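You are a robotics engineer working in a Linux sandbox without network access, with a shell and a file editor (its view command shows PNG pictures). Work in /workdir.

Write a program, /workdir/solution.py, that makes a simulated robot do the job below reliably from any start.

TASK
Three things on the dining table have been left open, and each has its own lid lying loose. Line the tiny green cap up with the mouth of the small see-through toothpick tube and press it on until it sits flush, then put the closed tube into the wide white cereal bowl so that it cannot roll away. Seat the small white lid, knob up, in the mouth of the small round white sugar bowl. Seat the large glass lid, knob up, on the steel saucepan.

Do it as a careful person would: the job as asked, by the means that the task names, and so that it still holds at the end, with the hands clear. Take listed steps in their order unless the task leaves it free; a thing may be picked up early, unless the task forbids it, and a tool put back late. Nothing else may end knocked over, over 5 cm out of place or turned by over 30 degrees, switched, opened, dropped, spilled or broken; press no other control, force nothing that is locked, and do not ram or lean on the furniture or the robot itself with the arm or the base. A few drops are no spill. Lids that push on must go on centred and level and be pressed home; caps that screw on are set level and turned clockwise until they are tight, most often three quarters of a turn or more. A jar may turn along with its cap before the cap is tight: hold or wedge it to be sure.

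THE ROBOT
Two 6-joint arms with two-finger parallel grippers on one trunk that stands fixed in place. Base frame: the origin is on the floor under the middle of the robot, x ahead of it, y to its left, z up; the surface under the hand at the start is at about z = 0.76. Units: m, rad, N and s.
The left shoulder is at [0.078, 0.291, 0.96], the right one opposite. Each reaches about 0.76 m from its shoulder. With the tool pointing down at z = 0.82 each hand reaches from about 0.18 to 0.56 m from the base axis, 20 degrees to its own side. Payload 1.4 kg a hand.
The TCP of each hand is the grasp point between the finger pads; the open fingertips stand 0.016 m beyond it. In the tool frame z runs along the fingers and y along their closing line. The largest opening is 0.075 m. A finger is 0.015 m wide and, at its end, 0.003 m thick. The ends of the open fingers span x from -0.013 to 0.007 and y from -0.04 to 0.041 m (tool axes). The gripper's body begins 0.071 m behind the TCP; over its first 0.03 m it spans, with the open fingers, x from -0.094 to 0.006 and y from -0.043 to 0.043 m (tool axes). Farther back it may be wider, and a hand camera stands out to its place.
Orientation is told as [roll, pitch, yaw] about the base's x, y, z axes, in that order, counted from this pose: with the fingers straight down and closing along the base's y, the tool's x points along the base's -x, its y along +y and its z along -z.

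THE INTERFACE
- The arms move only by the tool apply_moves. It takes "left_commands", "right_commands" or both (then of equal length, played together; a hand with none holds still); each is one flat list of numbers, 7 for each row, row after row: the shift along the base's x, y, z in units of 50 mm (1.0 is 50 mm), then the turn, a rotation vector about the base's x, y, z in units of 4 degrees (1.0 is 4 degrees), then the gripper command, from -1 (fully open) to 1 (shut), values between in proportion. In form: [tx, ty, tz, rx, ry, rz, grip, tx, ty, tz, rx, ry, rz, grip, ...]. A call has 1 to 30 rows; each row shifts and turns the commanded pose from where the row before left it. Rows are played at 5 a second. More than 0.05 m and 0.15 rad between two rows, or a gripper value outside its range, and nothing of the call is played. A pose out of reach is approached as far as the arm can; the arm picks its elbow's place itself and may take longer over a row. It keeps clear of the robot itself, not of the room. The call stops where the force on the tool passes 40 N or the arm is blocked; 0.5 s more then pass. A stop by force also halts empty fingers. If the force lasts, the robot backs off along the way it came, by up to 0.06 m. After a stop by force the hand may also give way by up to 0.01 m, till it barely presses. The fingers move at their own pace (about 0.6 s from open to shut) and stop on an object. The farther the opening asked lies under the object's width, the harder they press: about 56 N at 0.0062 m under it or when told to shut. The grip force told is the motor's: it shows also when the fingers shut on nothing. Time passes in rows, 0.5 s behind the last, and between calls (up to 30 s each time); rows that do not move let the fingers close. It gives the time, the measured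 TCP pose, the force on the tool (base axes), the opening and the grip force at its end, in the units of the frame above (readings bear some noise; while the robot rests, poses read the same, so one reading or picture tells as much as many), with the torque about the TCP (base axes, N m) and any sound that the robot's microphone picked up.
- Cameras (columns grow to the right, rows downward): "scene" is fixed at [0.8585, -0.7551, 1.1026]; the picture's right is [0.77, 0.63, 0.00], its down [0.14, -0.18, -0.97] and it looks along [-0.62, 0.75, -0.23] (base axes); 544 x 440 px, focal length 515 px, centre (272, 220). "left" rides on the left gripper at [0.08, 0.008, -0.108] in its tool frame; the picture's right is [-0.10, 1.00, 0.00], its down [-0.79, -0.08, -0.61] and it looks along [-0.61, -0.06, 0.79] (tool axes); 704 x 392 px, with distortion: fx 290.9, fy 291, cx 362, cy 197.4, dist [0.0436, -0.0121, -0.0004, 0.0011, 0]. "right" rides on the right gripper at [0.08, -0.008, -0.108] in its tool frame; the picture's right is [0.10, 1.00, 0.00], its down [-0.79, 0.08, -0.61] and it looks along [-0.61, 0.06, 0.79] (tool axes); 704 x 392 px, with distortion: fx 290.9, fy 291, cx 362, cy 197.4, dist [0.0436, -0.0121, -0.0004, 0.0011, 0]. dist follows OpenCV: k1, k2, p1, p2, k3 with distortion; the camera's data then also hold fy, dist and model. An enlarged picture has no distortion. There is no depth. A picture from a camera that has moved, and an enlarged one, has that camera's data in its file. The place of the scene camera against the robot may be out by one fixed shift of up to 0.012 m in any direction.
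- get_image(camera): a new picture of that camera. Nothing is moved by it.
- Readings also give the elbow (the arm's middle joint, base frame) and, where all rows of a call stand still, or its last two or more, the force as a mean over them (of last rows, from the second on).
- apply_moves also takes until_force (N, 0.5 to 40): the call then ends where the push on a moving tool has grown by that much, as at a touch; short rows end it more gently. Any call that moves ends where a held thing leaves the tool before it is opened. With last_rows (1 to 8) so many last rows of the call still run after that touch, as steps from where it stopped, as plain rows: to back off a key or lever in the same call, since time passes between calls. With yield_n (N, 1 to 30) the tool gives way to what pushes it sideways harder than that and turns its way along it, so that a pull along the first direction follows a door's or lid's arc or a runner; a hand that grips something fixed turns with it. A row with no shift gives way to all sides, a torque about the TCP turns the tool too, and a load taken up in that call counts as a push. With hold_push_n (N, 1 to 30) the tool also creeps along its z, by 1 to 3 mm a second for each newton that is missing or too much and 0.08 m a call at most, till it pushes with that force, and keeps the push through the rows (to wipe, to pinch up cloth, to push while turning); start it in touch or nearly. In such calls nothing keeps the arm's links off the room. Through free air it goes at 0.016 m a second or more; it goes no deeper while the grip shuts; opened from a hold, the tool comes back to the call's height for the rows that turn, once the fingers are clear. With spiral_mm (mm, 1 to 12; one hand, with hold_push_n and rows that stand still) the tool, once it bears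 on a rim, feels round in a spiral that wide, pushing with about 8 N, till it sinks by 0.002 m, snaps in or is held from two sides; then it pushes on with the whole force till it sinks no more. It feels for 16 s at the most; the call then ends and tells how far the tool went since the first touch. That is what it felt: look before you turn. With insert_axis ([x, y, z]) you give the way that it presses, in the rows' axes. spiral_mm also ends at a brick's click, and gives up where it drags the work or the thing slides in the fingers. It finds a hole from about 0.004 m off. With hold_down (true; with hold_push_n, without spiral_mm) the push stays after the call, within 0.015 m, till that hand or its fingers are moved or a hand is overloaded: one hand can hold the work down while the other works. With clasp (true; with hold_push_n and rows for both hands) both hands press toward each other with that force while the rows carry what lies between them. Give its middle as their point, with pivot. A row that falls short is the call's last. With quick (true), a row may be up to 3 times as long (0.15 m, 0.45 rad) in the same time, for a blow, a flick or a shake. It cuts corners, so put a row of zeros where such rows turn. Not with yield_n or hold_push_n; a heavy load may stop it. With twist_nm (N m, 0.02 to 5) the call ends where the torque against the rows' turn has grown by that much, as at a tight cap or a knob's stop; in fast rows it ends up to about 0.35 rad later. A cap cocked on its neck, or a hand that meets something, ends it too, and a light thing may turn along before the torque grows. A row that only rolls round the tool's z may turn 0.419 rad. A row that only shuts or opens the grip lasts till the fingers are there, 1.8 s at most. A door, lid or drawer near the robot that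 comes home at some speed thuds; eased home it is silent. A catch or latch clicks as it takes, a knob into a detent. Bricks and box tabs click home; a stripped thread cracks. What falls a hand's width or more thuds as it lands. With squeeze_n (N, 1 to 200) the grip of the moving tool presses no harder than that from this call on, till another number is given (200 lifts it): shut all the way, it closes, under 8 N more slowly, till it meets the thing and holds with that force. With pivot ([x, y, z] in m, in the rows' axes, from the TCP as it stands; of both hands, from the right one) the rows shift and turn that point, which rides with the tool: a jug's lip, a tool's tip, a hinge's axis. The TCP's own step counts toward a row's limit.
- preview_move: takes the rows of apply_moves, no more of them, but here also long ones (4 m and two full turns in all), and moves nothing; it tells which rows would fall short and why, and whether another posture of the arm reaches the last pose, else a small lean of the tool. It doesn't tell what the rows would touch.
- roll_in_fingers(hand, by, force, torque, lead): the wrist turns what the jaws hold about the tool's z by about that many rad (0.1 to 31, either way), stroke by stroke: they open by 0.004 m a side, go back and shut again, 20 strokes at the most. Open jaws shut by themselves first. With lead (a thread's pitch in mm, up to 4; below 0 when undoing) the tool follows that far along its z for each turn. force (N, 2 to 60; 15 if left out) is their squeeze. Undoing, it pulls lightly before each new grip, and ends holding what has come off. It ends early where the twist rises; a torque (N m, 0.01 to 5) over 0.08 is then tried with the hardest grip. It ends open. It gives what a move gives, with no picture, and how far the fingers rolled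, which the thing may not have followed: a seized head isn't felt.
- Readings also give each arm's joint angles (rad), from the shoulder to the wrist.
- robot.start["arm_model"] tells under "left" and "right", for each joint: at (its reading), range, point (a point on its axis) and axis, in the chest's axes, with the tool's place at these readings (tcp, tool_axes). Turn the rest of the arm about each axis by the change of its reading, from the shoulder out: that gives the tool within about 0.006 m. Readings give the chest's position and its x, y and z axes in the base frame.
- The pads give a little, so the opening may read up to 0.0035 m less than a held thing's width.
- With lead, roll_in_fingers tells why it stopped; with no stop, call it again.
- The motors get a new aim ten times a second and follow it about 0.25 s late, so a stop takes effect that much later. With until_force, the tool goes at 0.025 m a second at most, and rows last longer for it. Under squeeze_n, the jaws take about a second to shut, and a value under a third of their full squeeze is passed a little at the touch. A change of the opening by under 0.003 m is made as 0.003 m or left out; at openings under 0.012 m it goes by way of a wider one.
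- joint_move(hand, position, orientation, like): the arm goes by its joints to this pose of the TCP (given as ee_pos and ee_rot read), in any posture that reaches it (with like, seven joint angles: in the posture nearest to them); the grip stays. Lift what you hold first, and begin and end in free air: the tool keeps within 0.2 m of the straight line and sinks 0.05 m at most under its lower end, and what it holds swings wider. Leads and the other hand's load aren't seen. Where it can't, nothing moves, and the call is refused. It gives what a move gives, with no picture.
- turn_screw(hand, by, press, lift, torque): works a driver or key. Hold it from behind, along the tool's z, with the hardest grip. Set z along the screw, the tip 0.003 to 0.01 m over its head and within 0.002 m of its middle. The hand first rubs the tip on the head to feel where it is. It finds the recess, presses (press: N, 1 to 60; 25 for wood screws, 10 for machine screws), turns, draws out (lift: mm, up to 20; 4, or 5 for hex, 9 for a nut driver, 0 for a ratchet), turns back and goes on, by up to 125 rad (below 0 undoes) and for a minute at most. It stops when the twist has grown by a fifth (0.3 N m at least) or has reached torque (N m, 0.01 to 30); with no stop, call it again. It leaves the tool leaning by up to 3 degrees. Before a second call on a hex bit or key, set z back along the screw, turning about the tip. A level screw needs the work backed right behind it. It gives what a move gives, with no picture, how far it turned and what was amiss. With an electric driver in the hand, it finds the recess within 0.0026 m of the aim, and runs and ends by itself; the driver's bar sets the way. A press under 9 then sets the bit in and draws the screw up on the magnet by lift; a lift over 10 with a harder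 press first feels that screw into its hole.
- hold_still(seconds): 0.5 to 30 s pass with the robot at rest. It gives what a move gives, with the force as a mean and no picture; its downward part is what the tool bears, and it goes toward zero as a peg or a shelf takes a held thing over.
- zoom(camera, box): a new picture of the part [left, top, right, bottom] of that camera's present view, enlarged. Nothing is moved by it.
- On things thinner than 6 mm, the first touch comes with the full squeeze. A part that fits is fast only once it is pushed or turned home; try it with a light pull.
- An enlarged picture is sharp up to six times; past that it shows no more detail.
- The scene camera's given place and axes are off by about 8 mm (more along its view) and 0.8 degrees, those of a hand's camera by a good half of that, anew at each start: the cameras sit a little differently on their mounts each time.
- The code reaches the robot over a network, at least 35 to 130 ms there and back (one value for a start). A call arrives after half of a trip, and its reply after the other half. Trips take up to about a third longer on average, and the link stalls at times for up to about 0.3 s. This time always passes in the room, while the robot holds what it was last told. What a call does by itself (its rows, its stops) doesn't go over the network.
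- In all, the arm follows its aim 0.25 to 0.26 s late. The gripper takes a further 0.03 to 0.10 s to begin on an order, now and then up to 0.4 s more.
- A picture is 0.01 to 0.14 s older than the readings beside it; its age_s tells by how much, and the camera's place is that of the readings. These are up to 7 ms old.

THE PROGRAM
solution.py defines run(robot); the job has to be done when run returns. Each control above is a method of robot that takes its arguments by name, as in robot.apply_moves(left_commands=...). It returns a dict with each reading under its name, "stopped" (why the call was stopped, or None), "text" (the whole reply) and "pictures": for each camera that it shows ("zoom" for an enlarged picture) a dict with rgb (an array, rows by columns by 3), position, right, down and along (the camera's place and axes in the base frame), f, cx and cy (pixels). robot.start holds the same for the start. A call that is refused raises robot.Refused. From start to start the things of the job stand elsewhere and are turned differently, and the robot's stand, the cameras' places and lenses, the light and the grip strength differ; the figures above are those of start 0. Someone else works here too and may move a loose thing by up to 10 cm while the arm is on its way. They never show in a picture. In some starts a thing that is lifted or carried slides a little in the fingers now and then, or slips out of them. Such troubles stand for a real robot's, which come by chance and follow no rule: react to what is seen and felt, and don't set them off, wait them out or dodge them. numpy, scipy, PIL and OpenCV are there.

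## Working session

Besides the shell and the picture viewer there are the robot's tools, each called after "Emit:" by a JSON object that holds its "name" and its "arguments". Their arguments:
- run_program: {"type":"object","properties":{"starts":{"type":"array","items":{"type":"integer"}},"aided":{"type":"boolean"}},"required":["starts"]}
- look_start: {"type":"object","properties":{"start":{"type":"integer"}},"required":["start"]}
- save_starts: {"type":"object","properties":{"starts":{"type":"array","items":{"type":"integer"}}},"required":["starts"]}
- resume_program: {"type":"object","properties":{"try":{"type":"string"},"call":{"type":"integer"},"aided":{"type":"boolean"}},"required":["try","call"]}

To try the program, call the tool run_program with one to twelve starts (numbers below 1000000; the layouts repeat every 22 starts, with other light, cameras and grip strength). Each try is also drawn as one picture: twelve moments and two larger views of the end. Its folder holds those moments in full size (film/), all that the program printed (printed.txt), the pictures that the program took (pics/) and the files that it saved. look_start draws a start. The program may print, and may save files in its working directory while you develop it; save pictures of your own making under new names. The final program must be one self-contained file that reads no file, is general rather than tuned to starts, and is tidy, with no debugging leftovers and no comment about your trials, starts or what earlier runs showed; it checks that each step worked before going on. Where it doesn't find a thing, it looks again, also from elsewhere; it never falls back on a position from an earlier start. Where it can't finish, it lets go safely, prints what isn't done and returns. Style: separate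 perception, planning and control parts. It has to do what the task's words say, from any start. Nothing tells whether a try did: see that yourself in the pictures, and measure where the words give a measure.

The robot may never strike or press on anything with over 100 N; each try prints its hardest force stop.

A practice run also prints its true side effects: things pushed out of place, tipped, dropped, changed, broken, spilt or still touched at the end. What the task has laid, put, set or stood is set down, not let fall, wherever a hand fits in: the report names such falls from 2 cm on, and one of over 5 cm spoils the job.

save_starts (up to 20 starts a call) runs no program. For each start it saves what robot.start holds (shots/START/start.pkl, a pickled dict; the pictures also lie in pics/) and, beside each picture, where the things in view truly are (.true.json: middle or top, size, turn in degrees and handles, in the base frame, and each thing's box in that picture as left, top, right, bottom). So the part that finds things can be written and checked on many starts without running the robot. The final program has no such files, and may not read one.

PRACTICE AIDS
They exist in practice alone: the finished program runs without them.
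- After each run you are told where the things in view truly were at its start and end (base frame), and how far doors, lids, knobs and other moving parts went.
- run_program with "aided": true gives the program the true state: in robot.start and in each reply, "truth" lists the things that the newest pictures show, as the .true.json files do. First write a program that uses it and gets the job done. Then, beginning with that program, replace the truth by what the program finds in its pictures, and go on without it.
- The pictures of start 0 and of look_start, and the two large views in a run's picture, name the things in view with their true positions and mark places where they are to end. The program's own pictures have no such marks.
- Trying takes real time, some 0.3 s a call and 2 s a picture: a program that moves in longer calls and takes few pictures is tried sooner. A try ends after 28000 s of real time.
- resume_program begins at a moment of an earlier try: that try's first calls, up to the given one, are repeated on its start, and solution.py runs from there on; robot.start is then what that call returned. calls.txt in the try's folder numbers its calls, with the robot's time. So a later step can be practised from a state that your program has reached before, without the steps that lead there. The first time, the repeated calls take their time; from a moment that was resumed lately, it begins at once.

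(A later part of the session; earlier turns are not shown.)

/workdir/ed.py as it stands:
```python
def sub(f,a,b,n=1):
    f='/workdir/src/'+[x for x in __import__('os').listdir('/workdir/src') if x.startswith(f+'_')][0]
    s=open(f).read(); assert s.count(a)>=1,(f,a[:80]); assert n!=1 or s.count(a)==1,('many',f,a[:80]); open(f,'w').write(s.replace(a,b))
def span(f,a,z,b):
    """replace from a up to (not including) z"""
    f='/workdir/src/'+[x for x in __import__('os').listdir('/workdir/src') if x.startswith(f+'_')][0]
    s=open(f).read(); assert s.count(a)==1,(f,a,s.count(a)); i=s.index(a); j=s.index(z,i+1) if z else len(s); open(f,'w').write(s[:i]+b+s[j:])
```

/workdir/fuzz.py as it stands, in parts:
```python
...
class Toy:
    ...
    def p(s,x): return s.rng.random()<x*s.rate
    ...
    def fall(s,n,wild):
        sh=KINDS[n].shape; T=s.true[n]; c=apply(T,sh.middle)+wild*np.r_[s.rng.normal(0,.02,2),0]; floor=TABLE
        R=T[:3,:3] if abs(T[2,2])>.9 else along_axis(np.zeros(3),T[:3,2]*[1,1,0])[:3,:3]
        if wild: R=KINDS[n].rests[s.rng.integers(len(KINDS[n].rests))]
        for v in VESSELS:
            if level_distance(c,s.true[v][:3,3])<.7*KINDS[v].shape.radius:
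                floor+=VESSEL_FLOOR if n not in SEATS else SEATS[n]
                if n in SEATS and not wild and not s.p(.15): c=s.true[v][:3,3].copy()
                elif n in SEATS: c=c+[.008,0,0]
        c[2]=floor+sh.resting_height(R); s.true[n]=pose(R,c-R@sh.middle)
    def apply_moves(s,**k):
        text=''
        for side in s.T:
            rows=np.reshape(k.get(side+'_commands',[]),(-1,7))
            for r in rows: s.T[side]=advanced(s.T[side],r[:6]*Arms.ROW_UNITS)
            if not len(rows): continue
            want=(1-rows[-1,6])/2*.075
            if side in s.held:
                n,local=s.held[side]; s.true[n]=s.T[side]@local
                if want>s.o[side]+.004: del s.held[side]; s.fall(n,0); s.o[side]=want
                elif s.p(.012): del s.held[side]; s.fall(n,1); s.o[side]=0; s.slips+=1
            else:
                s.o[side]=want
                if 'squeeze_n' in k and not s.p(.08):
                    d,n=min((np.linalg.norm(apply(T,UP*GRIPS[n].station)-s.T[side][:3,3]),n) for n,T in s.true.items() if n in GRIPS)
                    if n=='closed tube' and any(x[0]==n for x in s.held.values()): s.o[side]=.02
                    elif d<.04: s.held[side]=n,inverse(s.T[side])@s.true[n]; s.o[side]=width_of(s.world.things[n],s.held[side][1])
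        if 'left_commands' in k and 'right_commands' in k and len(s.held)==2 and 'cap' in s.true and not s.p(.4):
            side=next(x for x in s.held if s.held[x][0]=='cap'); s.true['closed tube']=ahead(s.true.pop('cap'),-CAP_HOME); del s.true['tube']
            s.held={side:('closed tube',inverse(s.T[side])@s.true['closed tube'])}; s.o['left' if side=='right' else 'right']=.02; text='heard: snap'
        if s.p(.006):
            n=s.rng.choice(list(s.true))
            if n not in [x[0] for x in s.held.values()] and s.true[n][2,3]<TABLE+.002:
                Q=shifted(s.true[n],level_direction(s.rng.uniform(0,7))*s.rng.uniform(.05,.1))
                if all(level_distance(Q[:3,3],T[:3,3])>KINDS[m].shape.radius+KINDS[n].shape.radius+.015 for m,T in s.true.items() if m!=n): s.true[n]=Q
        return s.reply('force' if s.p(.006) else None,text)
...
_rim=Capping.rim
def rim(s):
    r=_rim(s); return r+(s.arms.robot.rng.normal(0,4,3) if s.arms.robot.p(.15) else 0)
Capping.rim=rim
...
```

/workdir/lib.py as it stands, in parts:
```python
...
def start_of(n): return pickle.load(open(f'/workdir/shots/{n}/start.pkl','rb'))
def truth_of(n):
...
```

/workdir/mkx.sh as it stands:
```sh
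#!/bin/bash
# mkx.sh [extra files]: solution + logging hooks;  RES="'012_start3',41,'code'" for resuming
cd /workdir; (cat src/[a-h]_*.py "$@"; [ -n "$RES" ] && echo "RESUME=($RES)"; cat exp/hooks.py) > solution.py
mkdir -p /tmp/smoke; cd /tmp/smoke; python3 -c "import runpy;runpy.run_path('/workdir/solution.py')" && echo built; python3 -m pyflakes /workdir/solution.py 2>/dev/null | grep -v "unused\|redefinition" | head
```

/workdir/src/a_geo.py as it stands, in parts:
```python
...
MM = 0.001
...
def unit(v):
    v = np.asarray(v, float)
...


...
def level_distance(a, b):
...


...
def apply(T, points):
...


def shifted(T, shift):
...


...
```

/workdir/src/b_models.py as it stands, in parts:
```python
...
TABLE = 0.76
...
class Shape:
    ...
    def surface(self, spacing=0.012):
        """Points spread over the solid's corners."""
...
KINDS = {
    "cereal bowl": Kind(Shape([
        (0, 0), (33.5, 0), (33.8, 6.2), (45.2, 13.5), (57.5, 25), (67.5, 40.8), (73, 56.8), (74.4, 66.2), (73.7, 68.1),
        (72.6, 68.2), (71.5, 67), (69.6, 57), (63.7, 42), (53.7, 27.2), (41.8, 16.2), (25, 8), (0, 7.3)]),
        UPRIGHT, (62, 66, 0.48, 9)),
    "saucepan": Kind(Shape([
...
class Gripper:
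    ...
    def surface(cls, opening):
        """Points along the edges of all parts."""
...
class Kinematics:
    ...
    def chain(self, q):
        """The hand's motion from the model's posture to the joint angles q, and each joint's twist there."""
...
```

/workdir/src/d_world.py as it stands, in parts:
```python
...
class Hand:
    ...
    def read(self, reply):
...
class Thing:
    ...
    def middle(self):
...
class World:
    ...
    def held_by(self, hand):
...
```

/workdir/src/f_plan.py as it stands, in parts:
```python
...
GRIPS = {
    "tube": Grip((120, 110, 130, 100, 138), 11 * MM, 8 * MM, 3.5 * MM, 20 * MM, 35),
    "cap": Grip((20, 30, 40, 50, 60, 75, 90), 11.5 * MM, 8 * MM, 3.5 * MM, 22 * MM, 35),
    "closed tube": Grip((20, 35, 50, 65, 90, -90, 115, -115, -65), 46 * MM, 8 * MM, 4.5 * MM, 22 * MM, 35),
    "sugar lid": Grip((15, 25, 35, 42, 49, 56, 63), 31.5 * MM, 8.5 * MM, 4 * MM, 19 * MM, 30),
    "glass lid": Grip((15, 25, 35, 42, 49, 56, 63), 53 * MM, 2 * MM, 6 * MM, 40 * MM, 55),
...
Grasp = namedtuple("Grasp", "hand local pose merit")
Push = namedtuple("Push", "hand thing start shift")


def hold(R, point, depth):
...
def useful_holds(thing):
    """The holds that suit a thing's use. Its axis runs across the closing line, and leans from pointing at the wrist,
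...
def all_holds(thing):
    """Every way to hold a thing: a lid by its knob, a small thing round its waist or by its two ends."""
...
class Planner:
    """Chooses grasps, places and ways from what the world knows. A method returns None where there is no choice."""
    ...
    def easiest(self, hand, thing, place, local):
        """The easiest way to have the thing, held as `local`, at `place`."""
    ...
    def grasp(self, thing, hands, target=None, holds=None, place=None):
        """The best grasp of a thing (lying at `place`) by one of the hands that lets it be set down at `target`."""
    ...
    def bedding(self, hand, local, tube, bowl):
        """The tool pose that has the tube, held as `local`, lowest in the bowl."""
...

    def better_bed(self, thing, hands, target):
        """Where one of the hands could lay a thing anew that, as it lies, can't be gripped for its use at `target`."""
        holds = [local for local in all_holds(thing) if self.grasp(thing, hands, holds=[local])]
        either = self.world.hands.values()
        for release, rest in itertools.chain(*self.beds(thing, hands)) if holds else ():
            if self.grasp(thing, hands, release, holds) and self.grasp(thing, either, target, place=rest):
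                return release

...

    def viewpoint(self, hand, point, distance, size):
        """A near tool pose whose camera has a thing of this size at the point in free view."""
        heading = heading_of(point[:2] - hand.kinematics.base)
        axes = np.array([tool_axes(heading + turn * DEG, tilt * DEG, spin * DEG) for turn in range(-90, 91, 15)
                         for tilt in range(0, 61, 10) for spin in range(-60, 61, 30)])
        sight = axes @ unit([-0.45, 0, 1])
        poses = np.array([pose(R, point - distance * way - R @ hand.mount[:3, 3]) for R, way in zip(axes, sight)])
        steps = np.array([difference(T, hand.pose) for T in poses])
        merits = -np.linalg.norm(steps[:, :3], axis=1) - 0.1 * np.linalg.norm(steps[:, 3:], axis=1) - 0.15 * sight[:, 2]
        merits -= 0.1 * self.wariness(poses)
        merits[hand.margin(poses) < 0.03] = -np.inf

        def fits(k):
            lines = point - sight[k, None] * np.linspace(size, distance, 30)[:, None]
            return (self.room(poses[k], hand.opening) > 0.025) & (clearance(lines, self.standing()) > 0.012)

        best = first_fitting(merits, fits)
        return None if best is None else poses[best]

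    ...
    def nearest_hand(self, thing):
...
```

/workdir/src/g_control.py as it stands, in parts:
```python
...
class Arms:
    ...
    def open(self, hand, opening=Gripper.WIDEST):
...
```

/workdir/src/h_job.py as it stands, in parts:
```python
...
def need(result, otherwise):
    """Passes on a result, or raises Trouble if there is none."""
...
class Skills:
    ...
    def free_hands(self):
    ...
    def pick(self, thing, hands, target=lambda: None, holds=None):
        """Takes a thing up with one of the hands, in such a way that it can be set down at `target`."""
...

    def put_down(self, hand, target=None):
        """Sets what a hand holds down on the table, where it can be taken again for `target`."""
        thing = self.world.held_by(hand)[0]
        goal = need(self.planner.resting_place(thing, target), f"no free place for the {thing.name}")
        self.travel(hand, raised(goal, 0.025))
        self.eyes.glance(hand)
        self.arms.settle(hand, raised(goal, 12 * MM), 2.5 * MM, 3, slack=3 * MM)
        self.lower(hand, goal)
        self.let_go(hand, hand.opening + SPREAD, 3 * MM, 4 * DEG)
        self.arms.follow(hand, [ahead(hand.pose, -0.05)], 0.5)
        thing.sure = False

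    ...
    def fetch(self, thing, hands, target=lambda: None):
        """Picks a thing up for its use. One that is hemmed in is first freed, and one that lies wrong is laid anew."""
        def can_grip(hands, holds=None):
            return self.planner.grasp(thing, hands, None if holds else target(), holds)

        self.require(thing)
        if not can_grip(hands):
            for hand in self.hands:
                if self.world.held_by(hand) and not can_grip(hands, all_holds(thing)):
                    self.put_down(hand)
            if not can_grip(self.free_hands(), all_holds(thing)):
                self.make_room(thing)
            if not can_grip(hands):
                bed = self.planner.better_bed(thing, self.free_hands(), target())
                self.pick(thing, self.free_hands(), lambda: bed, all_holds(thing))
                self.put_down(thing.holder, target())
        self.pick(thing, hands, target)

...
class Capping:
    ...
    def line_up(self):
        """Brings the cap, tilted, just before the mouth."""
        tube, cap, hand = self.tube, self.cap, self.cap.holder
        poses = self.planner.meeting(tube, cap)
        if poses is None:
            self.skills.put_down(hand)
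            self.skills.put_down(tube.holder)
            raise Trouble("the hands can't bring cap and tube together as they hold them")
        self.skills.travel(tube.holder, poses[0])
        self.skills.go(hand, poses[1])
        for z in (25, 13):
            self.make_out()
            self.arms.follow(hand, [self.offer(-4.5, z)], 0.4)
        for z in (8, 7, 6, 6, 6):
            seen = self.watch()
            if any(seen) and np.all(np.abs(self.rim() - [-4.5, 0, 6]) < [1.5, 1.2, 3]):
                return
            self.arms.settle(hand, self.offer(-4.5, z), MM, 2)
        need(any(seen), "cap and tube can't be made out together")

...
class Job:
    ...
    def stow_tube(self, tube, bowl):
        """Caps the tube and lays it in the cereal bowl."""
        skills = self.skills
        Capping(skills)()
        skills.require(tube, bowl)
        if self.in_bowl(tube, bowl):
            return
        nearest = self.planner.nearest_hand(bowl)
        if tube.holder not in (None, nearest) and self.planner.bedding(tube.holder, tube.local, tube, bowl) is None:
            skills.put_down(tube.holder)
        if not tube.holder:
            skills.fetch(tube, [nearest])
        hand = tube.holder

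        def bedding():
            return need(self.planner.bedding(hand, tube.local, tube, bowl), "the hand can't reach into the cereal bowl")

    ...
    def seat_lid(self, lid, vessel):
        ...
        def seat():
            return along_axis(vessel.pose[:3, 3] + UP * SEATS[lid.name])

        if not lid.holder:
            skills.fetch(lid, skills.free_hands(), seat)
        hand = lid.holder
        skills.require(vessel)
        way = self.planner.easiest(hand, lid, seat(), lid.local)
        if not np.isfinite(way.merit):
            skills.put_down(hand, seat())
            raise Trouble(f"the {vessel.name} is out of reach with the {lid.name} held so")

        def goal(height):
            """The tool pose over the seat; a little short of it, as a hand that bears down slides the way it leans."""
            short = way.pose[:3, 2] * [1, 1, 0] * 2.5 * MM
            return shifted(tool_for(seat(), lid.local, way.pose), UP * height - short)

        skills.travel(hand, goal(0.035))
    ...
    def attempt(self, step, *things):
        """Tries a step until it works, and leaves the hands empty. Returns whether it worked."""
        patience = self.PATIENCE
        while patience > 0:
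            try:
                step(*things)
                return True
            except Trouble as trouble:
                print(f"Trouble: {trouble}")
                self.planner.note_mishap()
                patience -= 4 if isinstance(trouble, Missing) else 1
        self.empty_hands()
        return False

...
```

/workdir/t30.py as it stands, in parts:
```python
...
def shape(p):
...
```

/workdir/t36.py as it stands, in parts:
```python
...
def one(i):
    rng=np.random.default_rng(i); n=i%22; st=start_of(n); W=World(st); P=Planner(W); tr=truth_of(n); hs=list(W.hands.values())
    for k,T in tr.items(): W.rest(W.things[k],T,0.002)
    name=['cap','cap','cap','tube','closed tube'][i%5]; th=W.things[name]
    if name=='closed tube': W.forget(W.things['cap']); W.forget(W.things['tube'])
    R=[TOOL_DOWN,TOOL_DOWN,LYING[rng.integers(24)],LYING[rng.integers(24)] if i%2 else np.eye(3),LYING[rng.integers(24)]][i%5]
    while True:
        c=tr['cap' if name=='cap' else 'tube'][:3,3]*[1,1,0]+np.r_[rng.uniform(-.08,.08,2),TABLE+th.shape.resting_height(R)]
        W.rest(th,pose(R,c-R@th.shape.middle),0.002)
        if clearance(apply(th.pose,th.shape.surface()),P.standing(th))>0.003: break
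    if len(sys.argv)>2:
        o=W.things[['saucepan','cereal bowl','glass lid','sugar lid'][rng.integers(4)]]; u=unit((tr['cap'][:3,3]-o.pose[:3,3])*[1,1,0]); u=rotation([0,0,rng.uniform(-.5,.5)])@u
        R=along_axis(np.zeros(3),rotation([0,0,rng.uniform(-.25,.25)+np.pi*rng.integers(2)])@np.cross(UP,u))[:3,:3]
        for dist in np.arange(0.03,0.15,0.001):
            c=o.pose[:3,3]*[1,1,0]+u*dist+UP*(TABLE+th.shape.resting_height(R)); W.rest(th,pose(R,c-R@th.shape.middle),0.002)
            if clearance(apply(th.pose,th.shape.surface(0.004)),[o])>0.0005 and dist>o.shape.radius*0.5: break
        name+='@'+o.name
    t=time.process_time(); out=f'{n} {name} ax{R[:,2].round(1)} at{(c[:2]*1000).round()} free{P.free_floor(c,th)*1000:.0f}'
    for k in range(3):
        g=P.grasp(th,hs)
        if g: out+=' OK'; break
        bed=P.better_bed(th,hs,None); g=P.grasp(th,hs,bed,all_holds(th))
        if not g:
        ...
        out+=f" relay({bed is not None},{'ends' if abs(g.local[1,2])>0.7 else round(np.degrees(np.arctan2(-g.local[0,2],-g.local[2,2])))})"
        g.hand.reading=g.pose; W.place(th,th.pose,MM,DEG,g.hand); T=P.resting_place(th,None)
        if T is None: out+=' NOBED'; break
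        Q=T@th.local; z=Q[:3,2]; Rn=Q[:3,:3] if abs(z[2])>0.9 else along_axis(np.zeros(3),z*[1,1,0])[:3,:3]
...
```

```bash
cd /workdir && python3 - <<'EOF'
s=open('fuzz.py').read()
s=s.replace("r=_rim(s); return r+","r=_rim(s); r=np.array([-1,0,-.5]) if -5<r[2]<0 else r; return r+")
s=s.replace("        c[2]=floor+","""        for m,Q in s.true.items():
            d=level_distance(c,Q[:3,3]); need_=KINDS[m].shape.radius+sh.radius+.002
            if m!=n and floor==TABLE and d<need_ and m not in [x[0] for x in s.held.values()]: c=c+unit((c-Q[:3,3])*[1,1,0])*(need_-d)
        c[2]=floor+""").replace("s.p(.012)","s.p(.007)")
open('fuzz.py','w').write(s)
EOF
export OMP_NUM_THREADS=1 OPENBLAS_NUM_THREADS=1; (timeout 1700 python3 fuzz.py "range(100,220)" > /tmp/fuzz.err 2>&1 &) ; sleep 570; cut -c1-300 /tmp/fuzz.txt | sed 's/isn.t in its place at the [a-z]* *[a-z]*//g' | tail -30
```

```text
135 rate1.0 calls128 slips0 7s 1 troubles; All done.
136 rate2.0 calls235 slips1 16s 11 troubles; All done.
138 rate1.0 calls95 slips0 5s 0 troubles; All done.
137 rate1.0 calls400 slips4 19s 16 troubles; All done.
139 rate1.0 calls170 slips1 9s 4 troubles; All done.
140 rate1.0 calls182 slips2 14s 7 troubles; All done.
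141 rate1.0 calls148 slips0 10s 5 troubles; All done.
142 rate0.3 calls111 slips0 5s 2 troubles; All done.
143 rate2.0 calls191 slips1 12s 6 troubles; All done.
144 rate0.3 calls139 slips0 10s 4 troubles; All done.
145 rate1.0 calls120 slips1 7s 3 troubles; All done.
146 rate2.0 calls229 slips2 14s 9 troubles; All done.
147 rate0.3 calls128 slips0 9s 3 troubles; All done.
148 rate0.3 calls109 slips0 5s 2 troubles; All done.
149 rate0.3 calls123 slips0 9s 3 troubles; All done.
150 rate1.0 calls160 slips1 12s 5 troubles; All done.
152 rate2.0 calls125 slips1 8s 4 troubles; All done.
151 rate2.0 calls280 slips3 18s 27 troubles; Not done: the glass lid 
154 rate0.3 calls125 slips0 8s 4 troubles; All done.
153 rate2.0 calls230 slips1 11s 12 troubles; All done.
155 rate0.3 calls127 slips0 8s 4 troubles; All done.
156 rate2.0 calls240 slips0 11s 9 troubles; All done.
157 rate0.3 calls132 slips0 8s 4 troubles; All done.
158 rate1.0 calls163 slips0 9s 5 troubles; All done.
159 rate2.0 calls131 slips1 7s 3 troubles; All done.
160 rate0.3 calls102 slips0 5s 1 troubles; All done.
162 rate1.0 calls150 slips0 11s 6 troubles; All done.
163 rate1.0 calls130 slips1 10s 4 troubles; All done.
161 rate2.0 calls158 slips2 69s 23 troubles; Not done: the sugar lid 
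165 rate1.0 calls162 slips1 11s 4 troubles; All done.
```

```bash
sleep 500; cd /workdir; wc -l /tmp/fuzz.txt; cat /tmp/fuzz.err | tail -3; grep -v "All done.$" /tmp/fuzz.txt | cut -c1-330 | sed 's/isn.t in its place at the [a-z]* *[a-z]*//g' | while read l; do i=${l%% *}; echo "$l :: $(sort /tmp/fz/$i.txt | uniq -c | sort -rn | head -2 | sed 's/Trouble: //; s/  */ /g' | tr '\n' ';' | cut -c1-130)"; done
```

```text
115 /tmp/fuzz.txt
122 rate2.0 calls290 slips1 116s 20 troubles; Not done: the cap isn't pressed on; the closed tube ::  8 no way to grip the cap; 5 force;
151 rate2.0 calls280 slips3 18s 27 troubles; Not done: the glass lid ::  13 there is no getting at the glass lid; 4 force;
161 rate2.0 calls158 slips2 69s 23 troubles; Not done: the sugar lid ::  13 there is no getting at the sugar lid; 3 force;
166 rate2.0 calls416 slips5 172s 28 troubles; Not done: the cap isn't pressed on; the closed tube ; the sugar lid ::  9 no way to grip the cap; 7 force;
170 rate2.0 calls419 slips6 26s 17 troubles; Not done: the cap isn't pressed on; the closed tube ::  6 force; 4 the cap slipped out of the fingers;
175 rate2.0 calls236 slips4 17s 22 troubles; Not done: the closed tube ::  7 the hand can't reach into the cereal bowl; 6 force;
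177 rate2.0 calls545 slips6 113s 33 troubles; Not done: the closed tube ; the glass lid ::  7 force; 5 no way to grip the glass lid;
183 rate2.0 calls232 slips1 28s 14 troubles; Not done: the cap isn't pressed on; the closed tube ::  8 no way to grip the cap; 1 the grip on the cap missed;
194 rate2.0 calls255 slips2 19s 20 troubles; Not done: the closed tube ::  7 the hand can't reach into the cereal bowl; 3 the cap won't go home;
213 rate0.3 calls117 slips1 13s 17 troubles; Not done: the closed tube ::  12 there is no getting at the closed tube; 2 no way to grip the closed tube;
```

```bash
cd /workdir && cat > /tmp/e9.py <<'EOF'
exec(open('/workdir/ed.py').read())
span('f','    def better_bed(','    def viewpoint(','''    def better_bed(self, thing, hands, use):
        """Where one of the hands could lay a thing anew that, as it lies, can't be gripped for its use."""
        holds = [local for local in all_holds(thing) if self.grasp(thing, hands, holds=[local])]
        for release, rest in itertools.chain(*self.beds(thing, hands)) if holds else ():
            if self.grasp(thing, hands, release, holds) and self.grasp(thing, *use, place=rest):
                return release

    def resting_place(self, thing, use):
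        """A tool pose that has a held thing on a free part of the table, lying so that it is easy to take again."""
        choices = []
        for beds in self.beds(thing, [thing.holder]):
            for release, rest in beds:
                way = self.easiest(thing.holder, thing, release, thing.local)
                if np.isfinite(way.merit):
                    again = self.grasp(thing, *use, place=rest)
                    choices.append((way.merit + (again.merit if again else -9), way.pose))
            if choices and max(merit for merit, _ in choices) > 0:
                break
        return max(choices, key=lambda choice: choice[0])[1] if choices else None

''')
sub('f','''Push = namedtuple("Push", "hand thing start shift")
''','''Push = namedtuple("Push", "hand thing start shift")
Use = namedtuple("Use", "hands target", defaults=[None])  # which hands may take a thing, and where it is to go
''')
sub('h','''    def put_down(self, hand, target=None):
        """Sets what a hand holds down on the table, where it can be taken again for `target`."""
        thing = self.world.held_by(hand)[0]
        goal = need(self.planner.resting_place(thing, target), f"no free place for the {thing.name}")
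''','''    def put_down(self, hand, use=None):
        """Sets what a hand holds down on the table, where it can be taken again for a later use."""
        thing = self.world.held_by(hand)[0]
        goal = need(self.planner.resting_place(thing, use or Use(self.hands)), f"no free place for the {thing.name}")
''')
sub('h','''                    self.put_down(hand)
            if not can_grip(self.free''','''                    self.put_down(hand, Use([hand]))
            if not can_grip(self.free''')
sub('h','''                bed = self.planner.better_bed(thing, self.free_hands(), target())
                self.pick(thing, self.free_hands(), lambda: bed, all_holds(thing))
                self.put_down(thing.holder, target())
''','''                use = Use(hands, target())
                bed = self.planner.better_bed(thing, self.free_hands(), use)
                self.pick(thing, self.free_hands(), lambda: bed, all_holds(thing))
                self.put_down(thing.holder, use)
''')
sub('h','skills.put_down(hand, seat())','skills.put_down(hand, Use(skills.hands, seat()))')
sub('h','''            skills.put_down(tube.holder)
        if not tube.holder:''','''            skills.put_down(tube.holder, Use([nearest]))
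        if not tube.holder:''')
EOF
python3 /tmp/e9.py; grep -n '.\{121,\}' src/[a-h]_*.py; sed -i 's/P.better_bed(th,hs,None)/P.better_bed(th,hs,Use(hs))/; s/P.resting_place(th,None)/P.resting_place(th,Use(hs))/' t36.py
cat > t45.py <<'EOF'
exec(open('/workdir/lib.py').read())
for n,dx in ((1,0),(1,.03),(1,.06),(13,0),(13,-.06),(16,0)):
    W=World(start_of(n)); P=Planner(W); T=W.things
    for k,Q in truth_of(n).items():
        if k not in('cap','tube'): W.rest(T[k],shifted(Q,[dx*(k=='cereal bowl'),0,0]),0.002)
    b=T['cereal bowl']; h=P.nearest_hand(b); x=T['closed tube']; out=f'{n} {b.middle[:2]} {h.side}'
    for lean,local in zip(GRIPS[x.name].leans,useful_holds(x)):
        Q=P.bedding(h,local,x,b); out+=f" {lean}:"+('-' if Q is None else f"{(apply(Q@local,x.shape.surface())[:,2].min()-TABLE)*1000:.0f}")
    print(out,flush=True)
EOF
export OMP_NUM_THREADS=1 OPENBLAS_NUM_THREADS=1; python3 t45.py
```

```text
1 [ 0.75  -0.031] right 20:25 35:17 50:17 65:15 90:13 -90:- 115:23 -115:- -65:-
1 [ 0.78  -0.031] right 20:32 35:29 50:22 65:24 90:25 -90:- 115:36 -115:- -65:-
1 [ 0.81  -0.031] right 20:38 35:36 50:31 65:32 90:- -90:- 115:- -115:- -65:-
13 [ 0.53 -0.11] right 20:9 35:9 50:9 65:9 90:10 -90:9 115:11 -115:9 -65:11
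13 [ 0.47 -0.11] right 20:9 35:9 50:9 65:9 90:10 -90:13 115:13 -115:10 -65:11
16 [0.63 0.09] left 20:10 35:9 50:9 65:9 90:8 -90:10 115:10 -115:11 -65:11
```

```bash
cd /workdir && cat > /tmp/e10.py <<'EOF'
exec(open('/workdir/ed.py').read())
sub('h','if tube.holder not in (None, nearest) and self','if tube.holder and self')
sub('h','* [1, 1, 0] * 2.5 * MM','* [1, 1, 0] * 4.5 * MM')
EOF
python3 /tmp/e10.py; python3 unused.py; echo "LIMIT,TROUBLES=900,9" > exp/lim.py; ./mkx.sh exp/lim.py; pkill -f fuzz.py
```

```text
built
```

Emit:
{"name": "run_program", "arguments": {"starts": [118,119,120,121,133,135,151,148,139,144]}}

```text
start 118: the program ran to its end; ended at 295 s after 163 calls; force stops 0; side effects: none; picture: runs/028_start118/film.png
truly, at the start (base frame, m): sugar bowl lid middle [0.457, -0.198, 0.778], turned -171.0 degrees; sugar bowl middle [0.667, -0.328, 0.792], turned 10.0 degrees; toothpick tube middle [0.525, -0.101, 0.77], turned 90.0 degrees; cereal bowl middle [0.638, -0.113, 0.794], turned -90.0 degrees; saucepan lid middle [0.381, 0.18, 0.789], turned 112.0 degrees; saucepan middle [0.63, 0.213, 0.809], turned 90.0 degrees; lid middle [0.5, -0.01, 0.769], turned 90.0 degrees
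truly, at the end (base frame, m): sugar bowl lid middle [0.668, -0.327, 0.836], turned -133.0 degrees; sugar bowl middle [0.667, -0.328, 0.792], turned 10.0 degrees; toothpick tube middle [0.638, -0.114, 0.779], turned 70.0 degrees; cereal bowl middle [0.638, -0.113, 0.794], turned -90.0 degrees; saucepan lid middle [0.631, 0.13, 0.875], turned 172.0 degrees; saucepan middle [0.63, 0.213, 0.809], turned 90.0 degrees; lid middle [0.619, -0.107, 0.779], turned 70.0 degrees
All done.

start 119: the program ran to its end; ended at 323 s after 169 calls; force stops 0; side effects: none; picture: runs/028_start119/film.png
truly, at the start (base frame, m): sugar bowl lid middle [0.494, -0.305, 0.778], turned 127.0 degrees; sugar bowl middle [0.619, -0.325, 0.792], turned 108.0 degrees; toothpick tube middle [0.525, -0.051, 0.77], turned 90.0 degrees; cereal bowl middle [0.655, -0.083, 0.794], turned -81.0 degrees; saucepan lid middle [0.363, 0.161, 0.789], turned 78.0 degrees; saucepan middle [0.63, 0.263, 0.809], turned 90.0 degrees; lid middle [0.5, 0.04, 0.769], turned 90.0 degrees
truly, at the end (base frame, m): sugar bowl lid middle [0.618, -0.325, 0.836], turned 165.0 degrees; sugar bowl middle [0.619, -0.325, 0.792], turned 108.0 degrees; toothpick tube middle [0.654, -0.085, 0.779], turned 55.0 degrees; cereal bowl middle [0.655, -0.083, 0.794], turned -81.0 degrees; saucepan lid middle [0.63, 0.179, 0.875], turned 146.0 degrees; saucepan middle [0.63, 0.263, 0.809], turned 90.0 degrees
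All done.

start 120: the program ran to its end; ended at 278 s after 161 calls; force stops 0; side effects: none; picture: runs/028_start120/film.png
truly, at the start (base frame, m): sugar bowl lid middle [0.404, -0.082, 0.778], turned 28.0 degrees; sugar bowl middle [0.605, -0.079, 0.792], turned -4.0 degrees; toothpick tube middle [0.475, 0.099, 0.77], turned 90.0 degrees; cereal bowl middle [0.611, 0.101, 0.794], turned -92.0 degrees; saucepan lid middle [0.35, 0.395, 0.789], turned 69.0 degrees; saucepan middle [0.58, 0.413, 0.809], turned 90.0 degrees; lid middle [0.45, 0.19, 0.769], turned 90.0 degrees; orange flask middle [0.55, -0.655, 0.884], turned 90.0 degrees
truly, at the end (base frame, m): sugar bowl lid middle [0.604, -0.08, 0.836], turned 66.0 degrees; sugar bowl middle [0.605, -0.079, 0.792], turned -4.0 degrees; toothpick tube middle [0.613, 0.103, 0.779], turned 41.0 degrees; cereal bowl middle [0.611, 0.101, 0.794], turned -92.0 degrees; saucepan lid middle [0.581, 0.331, 0.876], turned 114.0 degrees; saucepan middle [0.58, 0.413, 0.809], turned 90.0 degrees; lid middle [0.55, -0.655, 0.997], turned 90.0 degrees; lid middle [0.6, 0.118, 0.779], turned 41.0 degrees; orange flask middle [0.55, -0.655, 0.884], turned 90.0 degrees
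All done.

start 121: the program ran to its end; ended at 330 s after 163 calls; force stops 0; side effects: none; picture: runs/028_start121/film.png
truly, at the start (base frame, m): sugar bowl lid middle [0.494, -0.134, 0.778], turned -119.0 degrees; sugar bowl middle [0.636, -0.258, 0.792], turned -56.0 degrees; toothpick tube middle [0.575, -0.001, 0.77], turned 90.0 degrees; cereal bowl middle [0.699, -0.014, 0.794], turned 180.0 degrees; saucepan lid middle [0.403, 0.117, 0.789], turned 79.0 degrees; saucepan middle [0.68, 0.313, 0.809], turned 90.0 degrees; lid middle [0.55, 0.09, 0.769], turned 90.0 degrees
truly, at the end (base frame, m): sugar bowl lid middle [0.637, -0.26, 0.836], turned -99.0 degrees; sugar bowl middle [0.636, -0.259, 0.792], turned -55.0 degrees; toothpick tube middle [0.697, -0.012, 0.779], turned 65.0 degrees; cereal bowl middle [0.699, -0.014, 0.794], turned 180.0 degrees; saucepan lid middle [0.682, 0.229, 0.875], turned 145.0 degrees; saucepan middle [0.68, 0.313, 0.809], turned 91.0 degrees
All done.

start 133: the program ran to its end; ended at 453 s after 215 calls; force stops 0; side effects: none; picture: runs/028_start133/film.png
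truly, at the start (base frame, m): sugar bowl lid middle [0.529, -0.14, 0.778], turned -9.0 degrees; sugar bowl middle [0.691, -0.2, 0.792], turned -160.0 degrees; toothpick tube middle [0.625, -0.001, 0.77], turned 90.0 degrees; cereal bowl middle [0.75, -0.031, 0.794], turned 95.0 degrees; saucepan lid middle [0.474, 0.249, 0.789], turned 32.0 degrees; saucepan middle [0.73, 0.313, 0.809], turned 90.0 degrees; lid middle [0.6, 0.09, 0.769], turned 90.0 degrees
truly, at the end (base frame, m): sugar bowl lid middle [0.692, -0.2, 0.836], turned -54.0 degrees; sugar bowl middle [0.691, -0.2, 0.792], turned -160.0 degrees; cereal bowl middle [0.75, -0.031, 0.794], turned 94.0 degrees; saucepan lid middle [0.729, 0.231, 0.876], turned -36.0 degrees; saucepan middle [0.73, 0.313, 0.809], turned 90.0 degrees
Trouble: the glass lid slipped out of the fingers
Trouble: the glass lid slipped out of the fingers
All done.

start 135: the program ran to its end; ended at 327 s after 164 calls; force stops 0; side effects: none; picture: runs/028_start135/film.png
truly, at the start (base frame, m): sugar bowl lid middle [0.513, -0.09, 0.778], turned -104.0 degrees; sugar bowl middle [0.702, -0.194, 0.792], turned 102.0 degrees; toothpick tube middle [0.575, -0.001, 0.77], turned 90.0 degrees; cereal bowl middle [0.68, -0.01, 0.794], turned 90.0 degrees; saucepan lid middle [0.422, 0.258, 0.789], turned 86.0 degrees; saucepan middle [0.68, 0.313, 0.809], turned 90.0 degrees; lid middle [0.55, 0.09, 0.769], turned 90.0 degrees
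truly, at the end (base frame, m): sugar bowl lid middle [0.701, -0.194, 0.836], turned -156.0 degrees; sugar bowl middle [0.702, -0.194, 0.792], turned 102.0 degrees; toothpick tube middle [0.682, -0.009, 0.779], turned 43.0 degrees; cereal bowl middle [0.68, -0.01, 0.794], turned 90.0 degrees; saucepan lid middle [0.679, 0.23, 0.876], turned 138.0 degrees; saucepan middle [0.68, 0.313, 0.809], turned 90.0 degrees
All done.

start 151: the program ran to its end; ended at 304 s after 171 calls; force stops 0; side effects: none; picture: runs/028_start151/film.png
truly, at the start (base frame, m): sugar bowl lid middle [0.52, -0.26, 0.778], turned 90.0 degrees; sugar bowl middle [0.535, -0.146, 0.792], turned 12.0 degrees; toothpick tube middle [0.575, -0.051, 0.77], turned 90.0 degrees; cereal bowl middle [0.68, -0.06, 0.794], turned 90.0 degrees; saucepan lid middle [0.434, 0.293, 0.789], turned -79.0 degrees; saucepan middle [0.68, 0.263, 0.809], turned 90.0 degrees; lid middle [0.55, 0.04, 0.769], turned 90.0 degrees
truly, at the end (base frame, m): sugar bowl lid middle [0.536, -0.146, 0.836], turned 67.0 degrees; sugar bowl middle [0.535, -0.146, 0.792], turned 12.0 degrees; toothpick tube middle [0.69, -0.052, 0.779], turned -130.0 degrees; cereal bowl middle [0.68, -0.06, 0.794], turned 90.0 degrees; saucepan lid middle [0.682, 0.179, 0.875], turned -130.0 degrees; saucepan middle [0.68, 0.263, 0.809], turned 90.0 degrees
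All done.

start 148: the program ran to its end; ended at 304 s after 168 calls; force stops 0; side effects: none; picture: runs/028_start148/film.png
truly, at the start (base frame, m): sugar bowl lid middle [0.501, -0.225, 0.778], turned 19.0 degrees; sugar bowl middle [0.612, -0.063, 0.792], turned 166.0 degrees; toothpick tube middle [0.525, 0.099, 0.77], turned 90.0 degrees; cereal bowl middle [0.63, 0.09, 0.794], turned 90.0 degrees; saucepan lid middle [0.37, 0.26, 0.789], turned -81.0 degrees; saucepan middle [0.63, 0.413, 0.809], turned 90.0 degrees; lid middle [0.5, 0.19, 0.769], turned 90.0 degrees; orange flask middle [0.6, -0.655, 0.884], turned 90.0 degrees
truly, at the end (base frame, m): sugar bowl lid middle [0.612, -0.063, 0.836], turned 71.0 degrees; sugar bowl middle [0.611, -0.063, 0.792], turned 165.0 degrees; toothpick tube middle [0.633, 0.086, 0.779], turned 70.0 degrees; cereal bowl middle [0.63, 0.09, 0.794], turned 90.0 degrees; saucepan lid middle [0.629, 0.33, 0.876], turned -11.0 degrees; saucepan middle [0.63, 0.413, 0.809], turned 90.0 degrees; lid middle [0.6, -0.655, 0.997], turned 90.0 degrees; lid middle [0.613, 0.093, 0.779], turned 70.0 degrees; orange flask middle [0.6, -0.655, 0.884], turned 90.0 degrees
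All done.

start 139: the program ran to its end; ended at 323 s after 158 calls; force stops 0; side effects: none; picture: runs/028_start139/film.png
truly, at the start (base frame, m): sugar bowl lid middle [0.418, -0.12, 0.778], turned 4.0 degrees; sugar bowl middle [0.651, -0.185, 0.792], turned 135.0 degrees; toothpick tube middle [0.525, 0.049, 0.77], turned 90.0 degrees; cereal bowl middle [0.63, 0.04, 0.794], turned 90.0 degrees; saucepan lid middle [0.379, 0.284, 0.789], turned 104.0 degrees; saucepan middle [0.63, 0.363, 0.809], turned 90.0 degrees; lid middle [0.5, 0.14, 0.769], turned 90.0 degrees; lid middle [0.6, -0.705, 0.997], turned 90.0 degrees; orange flask middle [0.6, -0.705, 0.884], turned 90.0 degrees
truly, at the end (base frame, m): sugar bowl lid middle [0.649, -0.186, 0.836], turned -64.0 degrees; sugar bowl middle [0.65, -0.185, 0.792], turned 135.0 degrees; toothpick tube middle [0.633, 0.04, 0.779], turned 78.0 degrees; cereal bowl middle [0.63, 0.04, 0.794], turned 90.0 degrees; saucepan lid middle [0.629, 0.281, 0.876], turned 52.0 degrees; saucepan middle [0.63, 0.363, 0.809], turned 90.0 degrees
All done.

start 144: the program ran to its end; ended at 303 s after 166 calls; force stops 0; side effects: none; picture: runs/028_start144/film.png
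truly, at the start (base frame, m): sugar bowl lid middle [0.457, -0.342, 0.778], turned -39.0 degrees; sugar bowl middle [0.659, -0.267, 0.792], turned 82.0 degrees; toothpick tube middle [0.475, -0.101, 0.77], turned 90.0 degrees; cereal bowl middle [0.596, -0.091, 0.794], turned -179.0 degrees; saucepan lid middle [0.323, 0.184, 0.789], turned -147.0 degrees; saucepan middle [0.58, 0.213, 0.809], turned 90.0 degrees; lid middle [0.45, -0.01, 0.769], turned 90.0 degrees
truly, at the end (base frame, m): sugar bowl lid middle [0.658, -0.266, 0.836], turned 14.0 degrees; sugar bowl middle [0.659, -0.267, 0.792], turned 82.0 degrees; toothpick tube middle [0.599, -0.094, 0.779], turned 51.0 degrees; cereal bowl middle [0.596, -0.091, 0.794], turned -179.0 degrees; saucepan lid middle [0.579, 0.131, 0.876], turned -79.0 degrees; saucepan middle [0.58, 0.213, 0.809], turned 90.0 degrees; lid middle [0.583, -0.081, 0.779], turned 51.0 degrees
All done.
```

```bash
cd /workdir; ./sm 028 8;  python3 t35.py sugar 028 | cut -c1-200; python3 t35.py glass 028 | cut -c1-200; ./lg 028_start133 "closed tube|cereal bowl O|lower|let_go|bedding" 170 | tail -22 | head -16
```

```text
028_start118 [163 293.6] END pics 61 cpu 95 hooks:1/4 gap:0.0004 
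028_start119 [169 320.3] END pics 64 cpu 98 hooks:1/6 gap:0.0003 
028_start120 [161 273.1] END pics 61 cpu 75 hooks:1/5 gap:0.0003 
028_start121 [163 326.1] END pics 65 cpu 110 hooks:1/4 gap:0.0008 
028_start133 [215 449.5] END pics 79 cpu 181 hooks:1/4 gap:0.0004 
[152 308.2] !! TROUBLE in pick the glass lid slipped out of the fingers
[171 352.6] !! TROUBLE in pick the glass lid slipped out of the fingers
028_start135 [164 323.7] END pics 64 cpu 126 hooks:1/4 gap:0.0008 
028_start139 [158 318.4] END pics 60 cpu 110 hooks:1/4 gap:0.0011 
028_start144 [166 301.1] END pics 65 cpu 89 hooks:1/4 gap:0.0007 
028_start148 [168 301.6] END pics 62 cpu 102 hooks:1/5 gap:0.0008 
028_start151 [171 300.5] END pics 64 cpu 98 hooks:1/5 gap:0.0007 
28:118 | -2,1,-3 | -2,0,0 1,-1,0 0,0,-1 2,0,2 0,1,1 2,0,2 2,0,1 4,-1,4  =>  True [ 2.3 0.3 -1.3] 1.2
28:119 1,0,3 | -1,0,1 | -1,0,-4 0,1,-2 0,-1,1 1,2,0 1,-1,3 2,1,1 2,-1,5  =>  True [ 0.5 -0.3 -1.3] 0.6
28:120 0,-1,2 | 0,1,1 | -1,0,0 | 0,0,0 -2,1,-3 2,0,2 1,0,2 2,1,6  =>  True [ 0. -0.3 -1. ] 0.3
28:121 | 2,1,1 | 0,0,-2 | -1,0,0 1,-2,0 1,0,2 3,0,4 3,0,3 3,0,5  =>  True [ 0.5 -0.9 -0.1] 0.2
28:133 0,2,4 | -2,2,0 | -1,0,1 | 0,0,-1 -2,0,-4 4,-1,3 3,2,1 4,2,5  =>  True [ 2.6 0.7 -0.8] 0.5
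28:135 1,1,1 | -2,-1,-8 | 0,0,4 | 1,0,4 -1,0,-4 2,0,2 2,1,1 2,0,5  =>  True [ 0.9 -0.2 -0.3] 0.9
28:139 0,0,1 | -2,-1,-1 | -2,0,-2 1,0,0 2,0,0 2,1,1 2,0,2 2,0,2 2,0,6  =>  True [-1.3 -0.5 -1.1] 0.2
28:144 | 3,1,6 | 0,0,-1 | 0,1,0 0,1,0 1,-1,2 1,0,0 2,0,3 2,0,6  =>  True [-0.4 0.3 -0.7] 0.3
28:148 | 0,0,2 | -2,1,-2 2,0,1 1,0,0 2,1,2 1,1,0 1,1,4 1,0,3 3,0,6  =>  True [ 2.5 1.6 -1.5] 0.3
28:151 | 0,0,1 | 0,1,1 | 0,-1,-2 0,0,0 1,0,1 1,1,1 2,0,2 2,2,6  =>  True [ 1.2 -0.2 -1.3] 0.4
28:118 1,0,4 | -2,1,-4 | -2,1,-2 0,0,2 0,-2,1 0,1,-1 0,1,0 0,-1,4 3,0,6  =>  True [0.3 0.7 0.4] 0.1
28:119 0,0,0 | 2,0,3 -2,1,-5 -2,-1,0 0,0,1 0,0,-1 0,-1,2 1,0,2 2,0,4 3,-1,7  =>  True [-3.4 1.4 -2.9] 0.8
28:120 | -1,0,-3 | 2,-1,3 | -2,-1,-1 1,1,1 -1,1,-2 2,-1,0 2,0,4 2,0,7  =>  True [-1.3 -1.3 -1.2] 0.3
28:121 3,0,3 | 2,0,3 | -2,1,-4 | 0,0,1 0,-2,0 2,2,1 2,-1,5 3,-1,5  =>  True [-1.6 -2.6 0.1] 0.3
28:133 0,-1,23 | -1,-2,-2 | -1,1,-1 | 0,1,0 0,-1,0 1,-1,2 2,0,3 2,-2,6  =>  True [-1.2 0.3 -3.8] 0.6
28:135 0,1,1 | 0,0,1 | -1,0,1 | 0,-1,3 0,1,0 0,-1,1 2,0,3 3,0,5  =>  True [-3.8 2.2 -1.4] 0.9
28:139 | 0,2,2 | -2,0,-1 | -2,-1,-5 2,2,-1 0,0,-1 0,0,1 0,-1,1 0,-1,5  =>  True [-3.4 -1.2 -0.5] 0.5
28:144 0,0,3 | 0,0,4 | -1,-1,0 | 0,0,-1 0,1,-2 1,1,1 1,-2,2 2,0,4  =>  True [-2.1 1.1 -0.3] 0.8
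28:148 | 0,0,-1 | -2,0,-4 | -2,0,-3 -2,0,0 0,0,0 2,0,-3 3,0,4 3,0,7  =>  True [-3.1 0.7 -2.3] 0.6
28:151 | 1,-1,2 | -1,-1,-1 | 0,0,0 0,0,0 0,0,2 -1,0,0 0,0,3 2,-1,6  =>  True [-1.4 -2.7 0.4] 0.3
[81 164.5] >> locate closed tube
[81 164.5] >> look_at closed tube 0.2600 closed tube
[84 170.3] #72 track l cereal bowl OK f291 q[0.78] c0.81 in [2.3 -3.3 0.1] 0.3 at [745 -30 794]
[85 170.3] #77 propose l closed tube OK f1750 q[0.39] c1.00 at [812 498 771] 1.3s
[88 179.0] #78 track r cereal bowl OK f291 q[0.81] c1.00 in [-0.2 -3.3 -0.1] 0.3 at [745 -29 794]
[94 195.3] #90 track l cereal bowl OK f291 q[0.84] c0.84 in [-4.3 4 0 ] 0.3 at [745 -29 794]
[95 195.3] #94 propose l closed tube OK f1723 q[0.58] c0.58 at [741 -30 779] 1.4s
[98 204.7] #95 track r cereal bowl OK f291 q[0.81] c0.92 in [2.6 -0.3 0.4] 0.2 at [745 -29 794]
[99 204.7] #100 propose r closed tube OK f1725 q[0.82] c0.44 at [741 -29 779] 1.2s
[99 204.7] #101 _accept r closed tube OK f1725 q[0.82] c0.44 at [741 -29 778] ax [-0.86 0.5 0.02]
[101 211.8] #102 track r cereal bowl OK f291 q[0.73] c0.90 in [-2.8 0 -0.7] 0.1 at [744 -29 794]
[118 242.0] #112 track r cereal bowl OK f291 q[0.79 0.79] c1.00 in [-6.2 0 -0.1] 0.2 at [743 -31 794]
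[129 257.2] == lower right T[674 -201 854]z[0.74 0.1 -0.66] -> True 
[129 257.2] >> let_go right 0.0409 0.0040 0.0698
[134 266.1] #121 track r cereal bowl OK f291 q[0.81] c0.93 in [2.4 -0.4 -1 ] 0.3 at [743 -31 794]
[137 271.3] #126 track l cereal bowl OK f291 q[0.7] c0.89 in [0.6 3.9 0.5] 0.4 at [743 -31 794]
```

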